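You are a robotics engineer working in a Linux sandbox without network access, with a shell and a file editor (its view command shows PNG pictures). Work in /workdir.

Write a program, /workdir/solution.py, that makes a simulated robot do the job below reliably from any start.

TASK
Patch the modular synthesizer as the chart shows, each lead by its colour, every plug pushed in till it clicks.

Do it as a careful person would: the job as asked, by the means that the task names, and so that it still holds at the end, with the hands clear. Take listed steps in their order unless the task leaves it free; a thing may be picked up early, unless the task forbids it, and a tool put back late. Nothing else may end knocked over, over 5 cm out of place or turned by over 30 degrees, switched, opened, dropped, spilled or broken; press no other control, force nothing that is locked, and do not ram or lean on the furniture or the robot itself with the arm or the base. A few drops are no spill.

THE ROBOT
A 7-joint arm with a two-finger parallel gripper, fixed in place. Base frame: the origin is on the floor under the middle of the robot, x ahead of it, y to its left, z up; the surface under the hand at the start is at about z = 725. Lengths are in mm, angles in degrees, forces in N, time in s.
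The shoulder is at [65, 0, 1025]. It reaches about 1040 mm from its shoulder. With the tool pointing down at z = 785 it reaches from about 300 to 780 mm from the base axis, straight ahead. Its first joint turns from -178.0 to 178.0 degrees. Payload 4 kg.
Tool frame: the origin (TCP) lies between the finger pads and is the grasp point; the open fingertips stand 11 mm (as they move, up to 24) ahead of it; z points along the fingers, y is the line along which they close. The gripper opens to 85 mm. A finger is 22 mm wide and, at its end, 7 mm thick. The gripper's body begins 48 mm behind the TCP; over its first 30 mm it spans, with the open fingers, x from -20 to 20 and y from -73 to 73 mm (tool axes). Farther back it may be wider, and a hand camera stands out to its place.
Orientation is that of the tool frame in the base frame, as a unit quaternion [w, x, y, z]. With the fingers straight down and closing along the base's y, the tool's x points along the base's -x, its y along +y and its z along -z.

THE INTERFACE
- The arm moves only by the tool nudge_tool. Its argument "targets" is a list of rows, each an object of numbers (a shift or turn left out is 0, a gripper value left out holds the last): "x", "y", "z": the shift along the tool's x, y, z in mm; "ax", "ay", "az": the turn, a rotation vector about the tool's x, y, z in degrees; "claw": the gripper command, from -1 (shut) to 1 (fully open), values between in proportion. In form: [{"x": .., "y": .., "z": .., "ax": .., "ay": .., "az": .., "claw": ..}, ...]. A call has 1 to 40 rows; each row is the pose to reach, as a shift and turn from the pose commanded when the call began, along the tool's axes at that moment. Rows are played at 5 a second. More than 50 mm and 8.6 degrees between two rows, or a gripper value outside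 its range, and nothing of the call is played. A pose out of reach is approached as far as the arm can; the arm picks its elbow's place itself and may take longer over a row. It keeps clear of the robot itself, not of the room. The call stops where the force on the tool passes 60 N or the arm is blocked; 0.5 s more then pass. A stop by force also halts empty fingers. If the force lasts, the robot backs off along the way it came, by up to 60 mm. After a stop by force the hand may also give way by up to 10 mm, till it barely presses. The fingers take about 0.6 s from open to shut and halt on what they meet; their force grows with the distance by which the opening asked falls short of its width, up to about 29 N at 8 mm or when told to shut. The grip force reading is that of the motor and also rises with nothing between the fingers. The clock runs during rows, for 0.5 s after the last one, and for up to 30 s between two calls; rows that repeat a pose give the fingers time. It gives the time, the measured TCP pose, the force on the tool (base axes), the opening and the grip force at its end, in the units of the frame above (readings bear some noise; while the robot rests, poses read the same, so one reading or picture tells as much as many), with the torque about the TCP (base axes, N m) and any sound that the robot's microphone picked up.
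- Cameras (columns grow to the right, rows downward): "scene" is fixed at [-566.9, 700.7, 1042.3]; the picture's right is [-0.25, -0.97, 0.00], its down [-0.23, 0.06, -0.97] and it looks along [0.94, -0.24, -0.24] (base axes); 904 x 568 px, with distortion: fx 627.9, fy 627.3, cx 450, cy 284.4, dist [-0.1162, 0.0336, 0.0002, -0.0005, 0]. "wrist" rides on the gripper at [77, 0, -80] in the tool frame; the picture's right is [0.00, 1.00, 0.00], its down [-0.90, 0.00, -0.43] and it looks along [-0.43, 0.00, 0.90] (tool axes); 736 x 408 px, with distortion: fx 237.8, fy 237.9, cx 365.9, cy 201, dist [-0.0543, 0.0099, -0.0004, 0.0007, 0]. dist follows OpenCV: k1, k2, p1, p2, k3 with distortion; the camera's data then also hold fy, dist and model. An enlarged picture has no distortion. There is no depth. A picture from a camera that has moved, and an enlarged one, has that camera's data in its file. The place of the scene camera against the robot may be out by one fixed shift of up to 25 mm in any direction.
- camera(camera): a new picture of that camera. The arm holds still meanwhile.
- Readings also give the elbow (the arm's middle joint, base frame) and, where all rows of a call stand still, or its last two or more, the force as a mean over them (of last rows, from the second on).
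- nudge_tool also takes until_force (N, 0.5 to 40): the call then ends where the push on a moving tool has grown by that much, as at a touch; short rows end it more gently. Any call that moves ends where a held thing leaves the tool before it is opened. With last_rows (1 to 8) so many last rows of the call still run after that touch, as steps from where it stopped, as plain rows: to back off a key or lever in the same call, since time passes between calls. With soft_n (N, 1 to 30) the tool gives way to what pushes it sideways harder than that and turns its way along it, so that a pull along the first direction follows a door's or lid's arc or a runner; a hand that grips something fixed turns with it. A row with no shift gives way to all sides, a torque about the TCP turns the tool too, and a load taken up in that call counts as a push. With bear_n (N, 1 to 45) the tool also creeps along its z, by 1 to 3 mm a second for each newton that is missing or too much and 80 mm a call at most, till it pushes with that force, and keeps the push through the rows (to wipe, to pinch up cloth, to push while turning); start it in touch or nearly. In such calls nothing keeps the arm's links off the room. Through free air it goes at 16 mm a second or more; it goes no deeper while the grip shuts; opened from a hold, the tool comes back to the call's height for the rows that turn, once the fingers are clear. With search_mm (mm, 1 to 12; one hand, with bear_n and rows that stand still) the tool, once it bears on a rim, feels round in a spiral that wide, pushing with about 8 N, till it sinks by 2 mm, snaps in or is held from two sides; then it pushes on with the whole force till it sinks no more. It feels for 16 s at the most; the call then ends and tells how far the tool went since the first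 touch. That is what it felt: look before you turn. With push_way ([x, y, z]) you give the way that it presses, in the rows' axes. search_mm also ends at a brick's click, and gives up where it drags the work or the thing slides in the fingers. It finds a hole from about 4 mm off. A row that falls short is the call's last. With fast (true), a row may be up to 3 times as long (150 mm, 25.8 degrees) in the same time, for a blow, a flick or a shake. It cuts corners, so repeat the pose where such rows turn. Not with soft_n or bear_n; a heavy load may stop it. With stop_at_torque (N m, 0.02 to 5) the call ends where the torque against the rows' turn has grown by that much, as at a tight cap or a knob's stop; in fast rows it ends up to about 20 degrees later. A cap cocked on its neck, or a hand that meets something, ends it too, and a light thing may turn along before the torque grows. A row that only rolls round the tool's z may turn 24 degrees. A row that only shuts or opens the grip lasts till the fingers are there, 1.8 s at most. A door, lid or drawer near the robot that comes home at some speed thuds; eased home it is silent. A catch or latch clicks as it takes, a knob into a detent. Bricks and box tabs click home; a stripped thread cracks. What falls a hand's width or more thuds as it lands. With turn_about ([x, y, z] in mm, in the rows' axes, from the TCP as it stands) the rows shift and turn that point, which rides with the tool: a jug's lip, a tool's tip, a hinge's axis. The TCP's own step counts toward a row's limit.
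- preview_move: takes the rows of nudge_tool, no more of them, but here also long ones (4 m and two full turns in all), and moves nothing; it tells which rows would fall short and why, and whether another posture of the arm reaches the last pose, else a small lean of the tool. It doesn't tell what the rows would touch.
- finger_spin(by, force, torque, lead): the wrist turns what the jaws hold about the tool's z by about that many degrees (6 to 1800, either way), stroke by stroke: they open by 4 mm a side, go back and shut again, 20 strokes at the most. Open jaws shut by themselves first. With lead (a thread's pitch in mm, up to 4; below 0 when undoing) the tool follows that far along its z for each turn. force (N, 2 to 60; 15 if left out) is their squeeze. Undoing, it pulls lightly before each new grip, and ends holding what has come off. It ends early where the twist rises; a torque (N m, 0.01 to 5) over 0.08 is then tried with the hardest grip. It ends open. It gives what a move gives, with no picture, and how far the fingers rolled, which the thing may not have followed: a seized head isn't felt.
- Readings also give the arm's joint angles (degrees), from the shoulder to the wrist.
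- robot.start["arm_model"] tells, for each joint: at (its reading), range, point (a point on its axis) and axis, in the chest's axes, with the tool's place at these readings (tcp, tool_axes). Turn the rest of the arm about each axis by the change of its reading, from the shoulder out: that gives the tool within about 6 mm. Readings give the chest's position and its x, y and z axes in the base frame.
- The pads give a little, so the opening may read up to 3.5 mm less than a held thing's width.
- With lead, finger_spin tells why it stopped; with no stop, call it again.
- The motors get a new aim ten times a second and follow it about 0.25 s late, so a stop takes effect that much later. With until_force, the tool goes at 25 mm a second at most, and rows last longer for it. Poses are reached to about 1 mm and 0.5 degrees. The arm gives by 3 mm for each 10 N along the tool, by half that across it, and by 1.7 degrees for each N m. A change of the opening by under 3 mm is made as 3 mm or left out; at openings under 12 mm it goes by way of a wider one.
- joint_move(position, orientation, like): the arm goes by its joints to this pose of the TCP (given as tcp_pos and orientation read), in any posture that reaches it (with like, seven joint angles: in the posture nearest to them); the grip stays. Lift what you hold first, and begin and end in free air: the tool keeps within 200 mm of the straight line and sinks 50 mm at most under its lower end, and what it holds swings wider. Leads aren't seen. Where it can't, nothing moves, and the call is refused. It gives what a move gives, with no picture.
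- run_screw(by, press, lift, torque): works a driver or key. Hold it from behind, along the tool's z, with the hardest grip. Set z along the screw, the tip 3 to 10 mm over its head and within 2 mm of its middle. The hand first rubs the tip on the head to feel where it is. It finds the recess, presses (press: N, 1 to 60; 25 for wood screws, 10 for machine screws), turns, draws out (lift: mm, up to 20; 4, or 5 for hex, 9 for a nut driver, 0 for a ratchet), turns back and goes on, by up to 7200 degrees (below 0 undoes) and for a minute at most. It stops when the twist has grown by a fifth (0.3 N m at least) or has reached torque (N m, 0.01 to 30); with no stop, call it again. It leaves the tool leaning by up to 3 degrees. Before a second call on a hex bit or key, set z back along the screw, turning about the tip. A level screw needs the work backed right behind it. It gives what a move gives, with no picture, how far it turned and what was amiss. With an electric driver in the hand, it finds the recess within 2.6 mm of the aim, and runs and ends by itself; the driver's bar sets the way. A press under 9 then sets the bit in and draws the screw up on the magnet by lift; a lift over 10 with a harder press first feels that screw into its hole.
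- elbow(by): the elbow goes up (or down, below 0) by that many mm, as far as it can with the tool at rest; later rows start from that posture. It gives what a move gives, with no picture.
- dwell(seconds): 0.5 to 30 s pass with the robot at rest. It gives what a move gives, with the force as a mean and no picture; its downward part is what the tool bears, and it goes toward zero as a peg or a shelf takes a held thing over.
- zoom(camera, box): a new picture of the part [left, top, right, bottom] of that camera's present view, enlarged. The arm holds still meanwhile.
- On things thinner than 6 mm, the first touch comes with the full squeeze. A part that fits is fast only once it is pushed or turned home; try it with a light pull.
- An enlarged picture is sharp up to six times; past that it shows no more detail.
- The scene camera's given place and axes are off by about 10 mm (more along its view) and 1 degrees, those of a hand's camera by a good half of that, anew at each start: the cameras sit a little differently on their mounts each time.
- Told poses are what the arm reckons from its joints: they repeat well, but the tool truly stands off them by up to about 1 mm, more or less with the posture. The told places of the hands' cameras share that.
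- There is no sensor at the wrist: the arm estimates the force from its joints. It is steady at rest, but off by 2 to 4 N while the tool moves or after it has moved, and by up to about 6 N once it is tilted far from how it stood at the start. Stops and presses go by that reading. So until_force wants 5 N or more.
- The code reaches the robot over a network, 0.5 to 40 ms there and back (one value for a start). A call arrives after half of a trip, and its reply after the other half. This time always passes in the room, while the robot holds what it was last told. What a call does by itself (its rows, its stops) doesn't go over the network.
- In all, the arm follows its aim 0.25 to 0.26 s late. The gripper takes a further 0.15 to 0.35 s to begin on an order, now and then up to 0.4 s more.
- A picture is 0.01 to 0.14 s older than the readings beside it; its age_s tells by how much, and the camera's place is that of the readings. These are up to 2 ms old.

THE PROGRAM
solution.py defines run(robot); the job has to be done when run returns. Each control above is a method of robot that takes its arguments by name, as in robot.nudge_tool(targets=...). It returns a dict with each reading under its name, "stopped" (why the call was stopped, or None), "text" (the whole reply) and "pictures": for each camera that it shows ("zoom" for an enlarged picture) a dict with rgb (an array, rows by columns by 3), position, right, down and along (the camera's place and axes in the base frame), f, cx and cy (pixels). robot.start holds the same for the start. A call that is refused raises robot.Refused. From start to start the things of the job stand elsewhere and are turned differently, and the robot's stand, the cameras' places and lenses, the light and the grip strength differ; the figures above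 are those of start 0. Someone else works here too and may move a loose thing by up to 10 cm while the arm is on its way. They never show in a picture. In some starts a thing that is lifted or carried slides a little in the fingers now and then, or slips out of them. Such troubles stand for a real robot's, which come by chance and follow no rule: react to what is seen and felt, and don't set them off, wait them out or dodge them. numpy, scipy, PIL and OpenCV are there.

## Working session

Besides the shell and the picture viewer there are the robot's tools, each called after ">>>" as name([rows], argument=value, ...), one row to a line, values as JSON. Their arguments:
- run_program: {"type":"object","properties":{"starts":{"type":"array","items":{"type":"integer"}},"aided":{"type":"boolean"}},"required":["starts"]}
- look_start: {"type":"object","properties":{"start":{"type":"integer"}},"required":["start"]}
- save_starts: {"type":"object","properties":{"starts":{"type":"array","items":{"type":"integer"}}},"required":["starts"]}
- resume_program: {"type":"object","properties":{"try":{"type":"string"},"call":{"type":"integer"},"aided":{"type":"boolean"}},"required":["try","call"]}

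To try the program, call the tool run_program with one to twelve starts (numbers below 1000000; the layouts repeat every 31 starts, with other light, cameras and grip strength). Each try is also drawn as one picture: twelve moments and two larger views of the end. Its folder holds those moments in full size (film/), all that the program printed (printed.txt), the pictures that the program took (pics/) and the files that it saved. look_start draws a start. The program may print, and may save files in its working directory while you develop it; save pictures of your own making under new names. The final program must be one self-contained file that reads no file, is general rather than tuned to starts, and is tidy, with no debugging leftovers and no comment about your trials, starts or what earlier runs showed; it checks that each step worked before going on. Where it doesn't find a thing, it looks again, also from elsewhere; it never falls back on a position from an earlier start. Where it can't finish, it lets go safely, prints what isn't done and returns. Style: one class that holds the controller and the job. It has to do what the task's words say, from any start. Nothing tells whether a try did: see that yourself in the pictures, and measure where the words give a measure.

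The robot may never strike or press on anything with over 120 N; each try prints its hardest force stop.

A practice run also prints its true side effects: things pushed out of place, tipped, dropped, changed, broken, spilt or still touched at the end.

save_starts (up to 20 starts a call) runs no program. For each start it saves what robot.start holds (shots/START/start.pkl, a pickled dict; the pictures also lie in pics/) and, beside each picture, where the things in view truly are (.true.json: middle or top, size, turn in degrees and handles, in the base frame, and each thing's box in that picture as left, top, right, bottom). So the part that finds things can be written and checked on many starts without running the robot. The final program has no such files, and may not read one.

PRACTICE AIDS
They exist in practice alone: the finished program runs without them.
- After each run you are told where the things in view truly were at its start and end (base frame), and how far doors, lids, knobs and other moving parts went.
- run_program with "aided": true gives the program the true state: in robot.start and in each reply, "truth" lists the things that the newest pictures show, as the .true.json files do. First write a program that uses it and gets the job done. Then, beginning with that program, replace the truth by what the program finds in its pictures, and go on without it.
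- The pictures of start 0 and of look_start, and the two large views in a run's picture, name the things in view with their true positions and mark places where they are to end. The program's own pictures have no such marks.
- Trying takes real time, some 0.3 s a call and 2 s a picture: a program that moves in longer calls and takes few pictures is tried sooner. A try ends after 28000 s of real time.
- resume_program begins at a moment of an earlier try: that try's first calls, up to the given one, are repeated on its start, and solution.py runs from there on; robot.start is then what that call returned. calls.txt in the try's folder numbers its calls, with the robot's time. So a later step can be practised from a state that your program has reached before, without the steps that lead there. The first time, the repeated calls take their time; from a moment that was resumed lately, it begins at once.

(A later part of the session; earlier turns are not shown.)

```bash
cd /workdir; sed -n 1084,1106p core.py; ./sum.sh $(ls runs | grep ^016) 2>/dev/null | cut -c1-170 | head -250; nproc; free -g | head -2
```

```text
    def cross_sights(self, plug, view):
        """Fits a plug to its last picture and to this one, whatever its distance in the former."""
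        first = plug['views'][0]
        along = plug['middle'] + np.arange(-24, 61, 3.)[:, None] * unit(first['eye'] - plug['middle'])
        thick = cv2.distanceTransform(np.uint8(self.tint(view, plug['colour']) > 0.5), cv2.DIST_L2, 5)
        likely = sample(thick, view, along) * (self.support(along) > 2)
        return self.search_plug([view, first], plug['colour'], np.array([plug['middle'], along[likely.argmax()]]))

    def confirm(self, plug):
        """Looks at a plug from a second side, and places it by both pictures."""
        ray = unit(plug['views'][0]['eye'] - plug['middle'])
        if not self.look_at(plug['middle'], 250, lambda t, r: 3 * np.maximum(28 - between(t, ray), 0)
                            + 30 * np.abs(t @ plug['way'])):
            return False
        view = self.close_up(plug['middle'], 80)
        middle, way, match = self.cross_sights(plug, view)
        self.note('confirm', match, self.table_place(middle), way @ level_axes(self.yaw))
        self.show('confirm_' + plug['colour'], view, [(match[0], middle, way)])
        if match.min() < 0.45 or self.in_a_jack(middle, way):
            return False
        plug.update(middle=middle, way=way, match=match.min(), views=[view, plug['views'][0]])
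        return True
## 016_start1
34 red1 t41: s2 P90 sh12 RG sk30
61 red1 t70: s1 P90 sk90*3 sh17
92 red1 t104: s1 P90 sk90*3 sh17
123 red1 t137: s1 P90 sk90*3 sh12 RG sk30 sh12 >21 t p*4 OK
176 red2 t198: s0*3 s1 c s0*5 CAB P65 pin !pop RG-
245 red2 t276: s1 CAB P90 pin RG sk30 sh12 >40 t*5 NOENT >40 t*5 NOENT RG sk45 sh12 RG sk45 sh12
375 red2 t430: y*4 s1 c P75 sh12 RG sk40 sh12 y >40 t*5 NOENT >40 t*5 NOENT x*2
496 ora1 t567: s2 P90 sh12 RG sk30
520 ora1 t596: s2 P90 sh12 RG STOP sk40
547 ora1 t630: s2 c P35 sh12 >42 t p*3 OK
583 ora2 t675: s1 c P30 sk30 sh0
608 ora2 t699: s1 c P30
623 ora2 t714: s1 c P40
639 ora2 t733: s1 c s1 c s1 c s0 s1 c x*2 CAB P115 pin laid-
704 whi1 t806: s2 P105 sh12 RG sk30 sh12 >00 t p*3 OK
750 whi2 t867: s1 c P60 sh12 RG sk30 sk40*2 sh12 >10 t p*5 OK
806 gre1 t938: s2 P45 sh12 >11 t p*2 OK
837 gre2 t975: s1 c P30 sh12 >30 t p*3 OK
872 blu1 t1018: s2 P40 sh12 >31 t p*5 OK
906 blu2 t1060: s1 c P30 sh12 >51 t p*3 OK
947 pur1 t1115: s2 c P45 sh12 >41 t p*3 OK
984 pur2 t1164: s0*2 s1 CAB P115 pin RG sk35 sh4 RG- y
1031 pur2 t1220: s1 P105 sh12 RG sk35 sk45*2 sh12 RG sk30*3 sh12 x >32 t p*6 OK
1098 yel1 t1304: s2 P40 sh12 >12 t p*3 OK
1130 yel2 t1345: s1 P105 sh12 RG sk30 sh4 RG- y
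1162 yel2 t1386: s1 P35 sh12 >20 t p*3 OK y REPAIR >11 R p*6 R p*7 R p*7 R p*7
## 016_start10
33 ora1 t39: s2 y*2 UNW CAB P115 pin RG sk35
69 ora1 t96: s2 P90 sh12 RG sk35
93 ora1 t121: s2 P30 sh12 >42 t p*3 OK
125 ora2 t158: s1 c x*3 P-60 sh12 RG sk-60 sh12 RG sk-60 sh12 RG sk-60 sh12
187 ora2 t237: s1 c P30 sh12 >50 t p*5 OK y*2
228 red1 t292: s2 P105 sh12 RG sk30 sh3 !thud RG sk30 sh12 >21 t p*2 OK
286 red2 t372: s1 c P75 sh12 RG sk30 sh12 >40 t p*3 OK
333 whi1 t436: s2 P35 sh12 >00 t p*5 OK
365 whi2 t475: s1 c P75 sh12 RG sk35 sh12 RG sk30 sk35 sh12 >10 t p*3 OK y*2
428 gre1 t555: s2 P75 sh12 RG sk30
452 gre1 t585: s2 c P45 sh12 >11 t p*2 OK
485 gre2 t623: s1 c P30 sh12 >30 t p*4 OK
519 blu1 t664: s2 P90 sh12 RG sk30
547 blu1 t697: s1 P30 sk30 !thud sh4 RG sk30 sh3 RG sk35*2 sh12 >51 t p*2 OK
608 blu2 t760: s1 c P35 sk45
628 blu2 t784: s0 s1 P90 sh12 RG sk30 sh12 >31 t*5 NOENT >31 t*2 NOENT laid-
716 blu2 t888: s1 c P75 sh2 laid-
740 blu2 t914: s1 c P30 !pop sh11 STOP !pop laid-
766 blu2 t944: s1 c P30 sh12 STOP*3 >31 NOENT
797 yel1 t977: s2 P105 sk105 sh12 RG sk30*2 sh12 >12 t p*3 NOENT >12 t p*3 NOENT
873 yel1 t1079: s2 P30 sh12 >20 t p*3 NOENT >12 t p*3 NOENT RG sk30 sh12 >12 t p*3 NOENT >12 t p*3 NOENT
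975 yel1 t1223: s2 y*5 P75 sh12 RG sk30 sh12 RG sk30 sh12 >20 t p*3 NOENT >12 t p*3 NOENT y laid-
1076 yel1 t1397: s2 c P75 sh12 RG sk35*2 sh12 >12 t p*3 NOENT >12 t p*3 NOENT
1148 yel1 t1500: s2 P30 sh12 >12 t p*3 NOENT >12 t p*3 NOENT RG sk30 sh12 >12 t p*3 NOENT >12 t p*3 NOENT
## 016_start11
35 red1 t46: s2 P35 sh12 >21 t p*3 OK
68 red2 t84: s1 c P75 sh12 RG sk30 sh12 RG sk30 sh12 >40 t p*4 OK y
128 ora1 t166: s2 P30 sh12 >42 t p*3 OK
162 ora2 t206: s1 P40 sh12 x >50 t p*6 R p*4 OK !pop
206 yel1 t266: s2 P105 sh12 RG sk30 sh12 >12 t p*4 OK
251 yel2 t326: s1 P105 sh11 RG sk30 sh0
279 yel2 t359: s1 x*5 CAB P115 nopin
310 yel2 t392: s1 c x*2 CAB P65 nopin
340 yel2 t428: s1 P105 sh11 RG sk40
365 yel2 t455: s1 P40 sh12 >20 t p*4 OK
400 gre1 t499: s2 P45 sh12 >11 t p*4 OK
432 gre2 t538: s1 c P75 sh12 RG sk30 sh12 RG sk30*2 sk45 sh12 x laid-
488 gre2 t616: !pop s1 c CAB
505 gre2 t630: s1 c CAB P65 pin RG-
540 gre2 t681: s1 c P35 sh12 RG sk30 sh12 >30 t p*3 OK
590 whi1 t744: s2 P90 sh12 RG sk30 sh12 >00 t p*4 OK y
634 whi2 t796: s1 c P35 sh12 >10 t p*3 OK y*2
667 pur1 t834: s2 P90 sh12 RG sk30 sh12 RG sk30 sh12 >32 t p*3 OK
723 pur2 t904: s1 c P120 sh12 RG sk45 sh12 RG sk35 sh12 RG sk30*3 sh11
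790 pur2 t986: s1 c P35 sh12 RG sk30 sh0
828 pur2 t1035: s1 c P35 sh12 >41 t p*3 OK
867 blu1 t1085: s2 P75 sh12 laid-
890 blu1 t1113: s1 P30 sh12 >51 t p*3 OK
920 blu2 t1148: s1 c P30 sh12 >31 t p*5 OK
972 red2 t1207: s1 c s1 c s0 s1 c s0 s1 c s1 c s1 c s1 c CAB
1039 red2 t1273: s1 c s0 s1 c s1 c s0*2 s1 c s1 c s1 c CAB
1109 red2 t1344: s0 s1 c s0 s1 c s0 s1 c s1 c s1 c s1 c s1 c CAB
1186 red2 t1422: s1 c s1 c s1 c s1 c s0*2 s1 c s1 c s1 c CAB
1258 red2 t1496: s0 s1 c s0 s1 c s0 s1 c s1 c s1 c s0 s1 c CAB
## 016_start14
33 gre1 t37: s2 c P90 sh12 RG sk30*2 sh12 >30 t p*4 OK
84 gre2 t102: s1 c P35 sh12 >11 t p*3 OK
117 whi1 t143: s2 P35 sh12 >10 t p*5 R p*2 OK
156 whi2 t196: s1 c x*18 CAB P115 pin RG-
206 whi2 t248: s1 c CAB P90 nopin
231 whi2 t278: s0 s1 c CAB P90 pin RG sk75*2 sh12 RG sk30 sk35 sh12 y RG sk30 sh12 >00 t p*4 OK
320 ora1 t386: s2 c*2 s2 c P90 sh12 RG sk40 sh12 >42 t p*4 OK
382 ora2 t458: s1 P35 sh12 >50 t p*3 OK
414 blu1 t502: s2 P90 sh12 laid-
437 blu1 t529: s1 c P35 sh12 >51 t p*2 OK
469 blu2 t567: s1 c P75 sh12 RG sk90 sh12 RG sk90*2 sh12 RG sk30*2 sk35
528 blu2 t640: s1 P90 sh12 RG sk30*2 sk45 y
557 blu2 t671: y*10 UNW STOP s1 P40 sh12 x*4 >31 t p*4 OK
596 pur1 t722: s2 c P90 sh12 RG sk90 sh12 RG sk35 sh12 >41 t p*3 OK
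652 pur2 t789: s1 c P90 sh12 RG sk40*2 sh12 y RG sk60*2 sh12 RG sk75 sh12
716 pur2 t864: y*10 UNW s1 P90 sh12 RG sk35 sh12 x >32 t p*3 OK
762 yel1 t932: s2 P90 sh12 RG sk30 sh12 >20 t p*3 OK
806 yel2 t986: s1 c P30 sh12 >12 t p*4 OK
842 red1 t1029: s2 P90 sh12 RG sk30 sh12 >40 t p*2 OK
884 red2 t1082: s1 c P30 sh12 x*2 >21 t p*2 OK
## 016_start15
37 gre1 t40: s2 c P35 sh12 >11 t p*3 OK
71 gre2 t80: s1 c P35 sh12 >30 t p*5 R p*2 OK
115 red1 t136: s2 P30 sh12 >21 t p*4 OK
148 red2 t180: s1 c P90 sh1
169 red2 t209: s1 P105 sh12 RG sk30 sh0
199 red2 t251: s1 c P75 sh12 RG sk30 sh0
232 red2 t296: s1 P40 sh12 >40 t p*4 OK
266 whi1 t342: s2 P30 sh12 >00 t p*3 OK
300 whi2 t383: s1 P90 sh12 RG sk90 sh12 RG sk30
334 whi2 t418: s1 P35 sh12 y RG sk45 sk30 sh12 RG sk60 sh12 RG sk60 sh3
402 whi2 t508: y*6 s1 y*10 UNW c P30 sh12 >10 t p*4 OK
439 ora1 t563: s1 c s0 s1 c s0 s1 P105 sk105*3 sh12 RG sk30 sh12 >42 t p*3 OK
545 ora2 t670: s1 c P75 sh12 RG sk35 sh4 RG-
587 ora2 t729: s1 c P90 sh12 RG sk90 sh0
619 ora2 t768: s1 P120 sh12 RG sk30 sh0 y
646 ora2 t796: s1 P45 sh12 >50 t p*3 OK
679 pur1 t836: s2 c P45 sh12 >41 t p*4 OK
716 pur2 t882: s1 c P30 sh12 >32 t p*2 OK
749 blu1 t921: s2 P35 sh12 >51 t p*3 OK
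783 blu2 t963: s1 c P75 sh12 RG sk30*2 sk45
818 blu2 t1007: !pop s1 c P75 sh12 RG sk30 sh12 >31 t p*4 OK
867 yel1 t1072: s2 P75 sh12 RG sk30 sk40 sh12 >20 t p*3 OK
914 yel2 t1125: s1 c P35 sh12 >12 t p*3 OK x*2
964 pur2 t1179: s1 c P75 sh12 RG sk30 sh12 >41 t*2 p*3 OK x*2
## 016_start2
36 red1 t43: s2 P30 sh12 >21 t p*2 OK
68 red2 t80: s1 c P35 sh12 x*2 >40 t p*3 OK
106 ora1 t126: s2 P90 sh12 RG sk30 sh12 >50 t p*3 OK
150 ora2 t185: s1 P120 sh12 RG sk40 sh0
178 ora2 t221: s1 P45 sh12 >42 t p*4 OK
214 whi1 t268: s1 STOP*13 CAB
261 whi1 t327: s0*9 s1 c
346 whi1 t376: s0*7 s1 c
415 whi1 t421: s1 x CAB P65 nopin
443 whi1 t452: s1 c x y CAB P115 nopin
472 whi1 t475: s1 x y CAB P65 nopin
497 whi1 t496: s1 c x CAB P90 nopin
530 gre1 t529: s2 P45 sk45 sh12 >11 t p*3 NOENT >11 t p*3 NOENT STOP laid-
590 gre1 t606: s2 c P35 sk35
613 gre1 t629: s2 c P35 sk35
637 gre1 t656: y*10 UNW s2 c P35 sh0
660 gre1 t692: s2 c P35
686 gre1 t718: s2 c P45
712 gre1 t744: s1 P75 sh12 RG sk30
740 blu1 t776: s0*8
765 blu1 t800: s0*8
790 blu1 t824: s0*8
815 blu1 t848: s0*8
840 blu1 t872: s0*8
865 blu1 t896: s0*8
890 blu1 t920: s0*8
915 pur1 t944: s2 P45 sh11 >41 t p*3 NOENT >32 t p*3 NOENT !thud STOP laid-
968 pur1 t1017: s2 P45 sh12 RG sk75 sh12 RG sk75 sh12 RG sk75 sh12
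1024 pur1 t1083: s2 c P35 sh12 >32 t p*3 NOENT >32 t p*3 NOENT STOP laid-
1088 pur1 t1177: s1 c s2 c*2 P75 sh12 laid-
1125 pur1 t1218: s2 STOP*2 P35 STOP*3 y*2
1151 pur1 t1245: s2 P90 sh12 !thud laid-
1174 pur1 t1271: s2 P90
1193 yel1 t1289: s0*6 s1 c P105
1236 yel1 t1330: s0 s1 c s0*7
1270 yel1 t1361: s0*6 s1 c s1 c
1303 yel1 t1394: s0*6 s1 c s1 c
1336 yel1 t1427: s0*6 s1 c s1 c
1369 yel1 t1460: s0*6 s1 c s0
1399 yel1 t1488: s0*6 s1 c s1 c
## 016_start21
33 red1 t38: s2 P90 sh12 RG sk30 sh12 >21 t p*3 OK
75 red2 t88: s1 c P35 sh12 >40 t p*3 OK
113 whi1 t137: s2 P35 sh12 >00 t p*5 R p*3 OK
154 whi2 t188: s1 P45 sh12 >10 t p*3 OK
185 ora1 t229: s2 P35 sh12 >42 t p*3 OK
219 ora2 t276: s1 c P90 sh12 RG sk35 sk45 sh12 RG sk30 sh12 >50 t p*3 OK
285 pur1 t366: s2 P90 sh12 RG sk90
313 pur1 t400: s1 P120 sk120 sh0
339 pur1 t427: s1 P30 sh12 >32 t p*3 OK y*4
372 pur2 t467: y*10 UNW s1 c CAB x*10
402 pur2 t503: s1 CAB P115 pin RG sk30*2
437 pur2 t560: s1 c P90 sh12 RG sk30 sh0
468 pur2 t602: s1 c P120 sh12 RG sk90 sh0
499 gre1 t638: s1 P45
519 gre1 t661: s1 P90 sk90*3 sh15
546 gre1 t689: s2 P40 sh12 >11 t p*3 OK
578 gre2 t730: s1 c P30 sh12 >30 t p*3 OK
612 yel1 t771: s0*2 s2 P75 sh12 RG sk30 sh12 >20 t p*4 R p*3 OK
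672 yel2 t843: s1 c P45 sh12 >12 t p*2 OK
705 blu1 t883: s2 P105 sh12 RG sk30 sh12 >51 t p*4 OK
749 blu2 t941: s0*3 s1 P105 sh12 RG sk30 sh12 >31 t p*3 OK y*10 UNW
817 pur2 t1035: s1 P90 sh12 RG sk30*2 sh12 >41 t p*4 OK y*5 x y*3
## 016_start3
37 gre1 t45: s2 c P45 sh12 >30 t p*3 OK
70 gre2 t84: s1 P105 sh12 RG sk30 sh12 >11 t p*3 OK
114 red1 t146: s2 P40 sh12 >21 t p*3 OK
146 red2 t189: s0*9 CAB P65 pin RG sk30 sh12 >40 t p*3 OK
220 ora1 t283: s2 P90 sh12 RG sk90 sh12 RG sk90 sh12 RG STOP sk35
270 ora1 t346: s1 c P30 sh12 >50 t p*3 OK
310 ora2 t392: s0*3 s1 P35 sh12 >42 t p*3 OK
363 blu1 t451: s2 P90 sh12 laid-
386 blu1 t481: s1 P40 sk40*3 sh0 y
414 blu1 t509: s2 y c P40 sk40 sh7 RG sk75 sh12 RG sk30 sh7 RG-
468 blu1 t573: s2 P30 sh12 >51 t p*3 OK
500 blu2 t609: s0*2 s1 c P30 sk30
533 blu2 t643: s1 c P30 sh12 >31 t p*4 OK
566 whi1 t683: s2 P90 sh12 RG sk30 sh12 >00 t p*3 OK
609 whi2 t738: s1 P105 sh12 RG sk30 sk35 sh12 >10 t p*4 R p*3 OK
663 pur1 t813: s2 P45 sh12 >32 t p*2 OK
701 pur2 t861: s1 c P75 sh12 RG sk75 sh0
733 pur2 t898: s1 P90 sh0
749 pur2 t913: s1 P120 sh0
765 pur2 t928: s1 c x*2 y x CAB P115 nopin
794 pur2 t956: s1 c P90 sh0
814 pur2 t978: s1 P60 sh0
830 yel1 t993: s1 c x*9 P45 sh0
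861 yel1 t1019: s2 y c P45 sh0
882 yel1 t1045: s2 y c x*7 P105 sh2 STOP laid-
916 yel1 t1088: s0 s2 c P75 sh12 RG sk30*2 sh12 >20 t p*3 OK
976 yel2 t1161: s1 c P30 sh12 >12 t p*2 R p*6 R*2 p*5 R UNCLICKED y REPAIR >12 R
1061 pur2 t1273: s0*4 s1 c P105 sk120*2 sh0
1098 pur2 t1311: s1 c CAB P90 pin RG-
1129 pur2 t1354: s1 P105 sh12 x laid-
1150 pur2 t1380: s1 P75 sh12 x laid-
1172 pur2 t1408: s1 P-75 sh12 RG sk-75 sh12 RG sk-75 sh0
1211 pur2 t1462: s1 P90 sh12 RG sk35 sh0 x
## 016_start4
34 ora1 t40: s2 P90 sh12 RG sk30 sh12 >42 t p*2 OK
76 ora2 t89: s1 c CAB P90 pin RG-
107 ora2 t129: s1 P75 sh12 RG sk35 sh12 >50 t p*4 OK
151 whi1 t184: s2 P35 sh12 RG sk30 sh12 >00 t*2 p*4 OK
200 whi2 t242: s1 c x*4 P75 mv sk75 sh6 RG sk30*3 sh10 RG sk35 sk45*2 sh6 RG sk35 y
273 whi2 t320: s1 P90 sh12 RG sk30 sh11 RG sk30 sk40*2 sh12 y >10 t p*4 OK
333 gre1 t396: s2 c P90 sh12 RG sk90 sh12 RG sk90 sh12 RG sk75 sh12
391 gre1 t460: s2 P30 sh12 >30 t p*4 OK
425 gre2 t502: s1 c P30 sh12 >11 t p*4 OK
459 blu1 t545: s2 P45 sh12 >51 t p*3 OK
491 blu2 t585: s1 c P30 sh12 >31 t p*4 OK
525 pur1 t626: s2 P90 sh12 RG sk90 sh12 RG sk35 sh12 y >41 t p*3 OK
584 pur2 t702: s0 s1 c P35 sh12 RG sk45*2
620 pur2 t742: s1 c P75 sh12 RG sk45*2 sh0
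653 pur2 t778: s1 c P105 sh12 RG sk35 sh0
686 pur2 t825: s1 c P120 sh12 RG sk30 sh12 >32 t p*3 OK
733 yel1 t891: s1 P90 sh0
749 yel1 t910: s1 P120 sh12 RG sk30 sh12 >20 t p*4 OK
794 yel2 t971: s1 P105 sh12 RG sk90 sh0
822 yel2 t1004: s1 c s1 x*10 UNW CAB P65 pin RG sk90 sh2 RG-
879 yel2 t1071: s1 c P35 sh12 >12 t p*2 OK
912 red1 t1111: s2 P30 sh12 >40 t p*3 OK
944 red2 t1150: s1 c P75 sh12 RG sk30*2 sh12 >21 t p*3 OK y x y
2
               total        used        free      shared  buff/cache   available
Mem:               3           0           3           0           0           3
```

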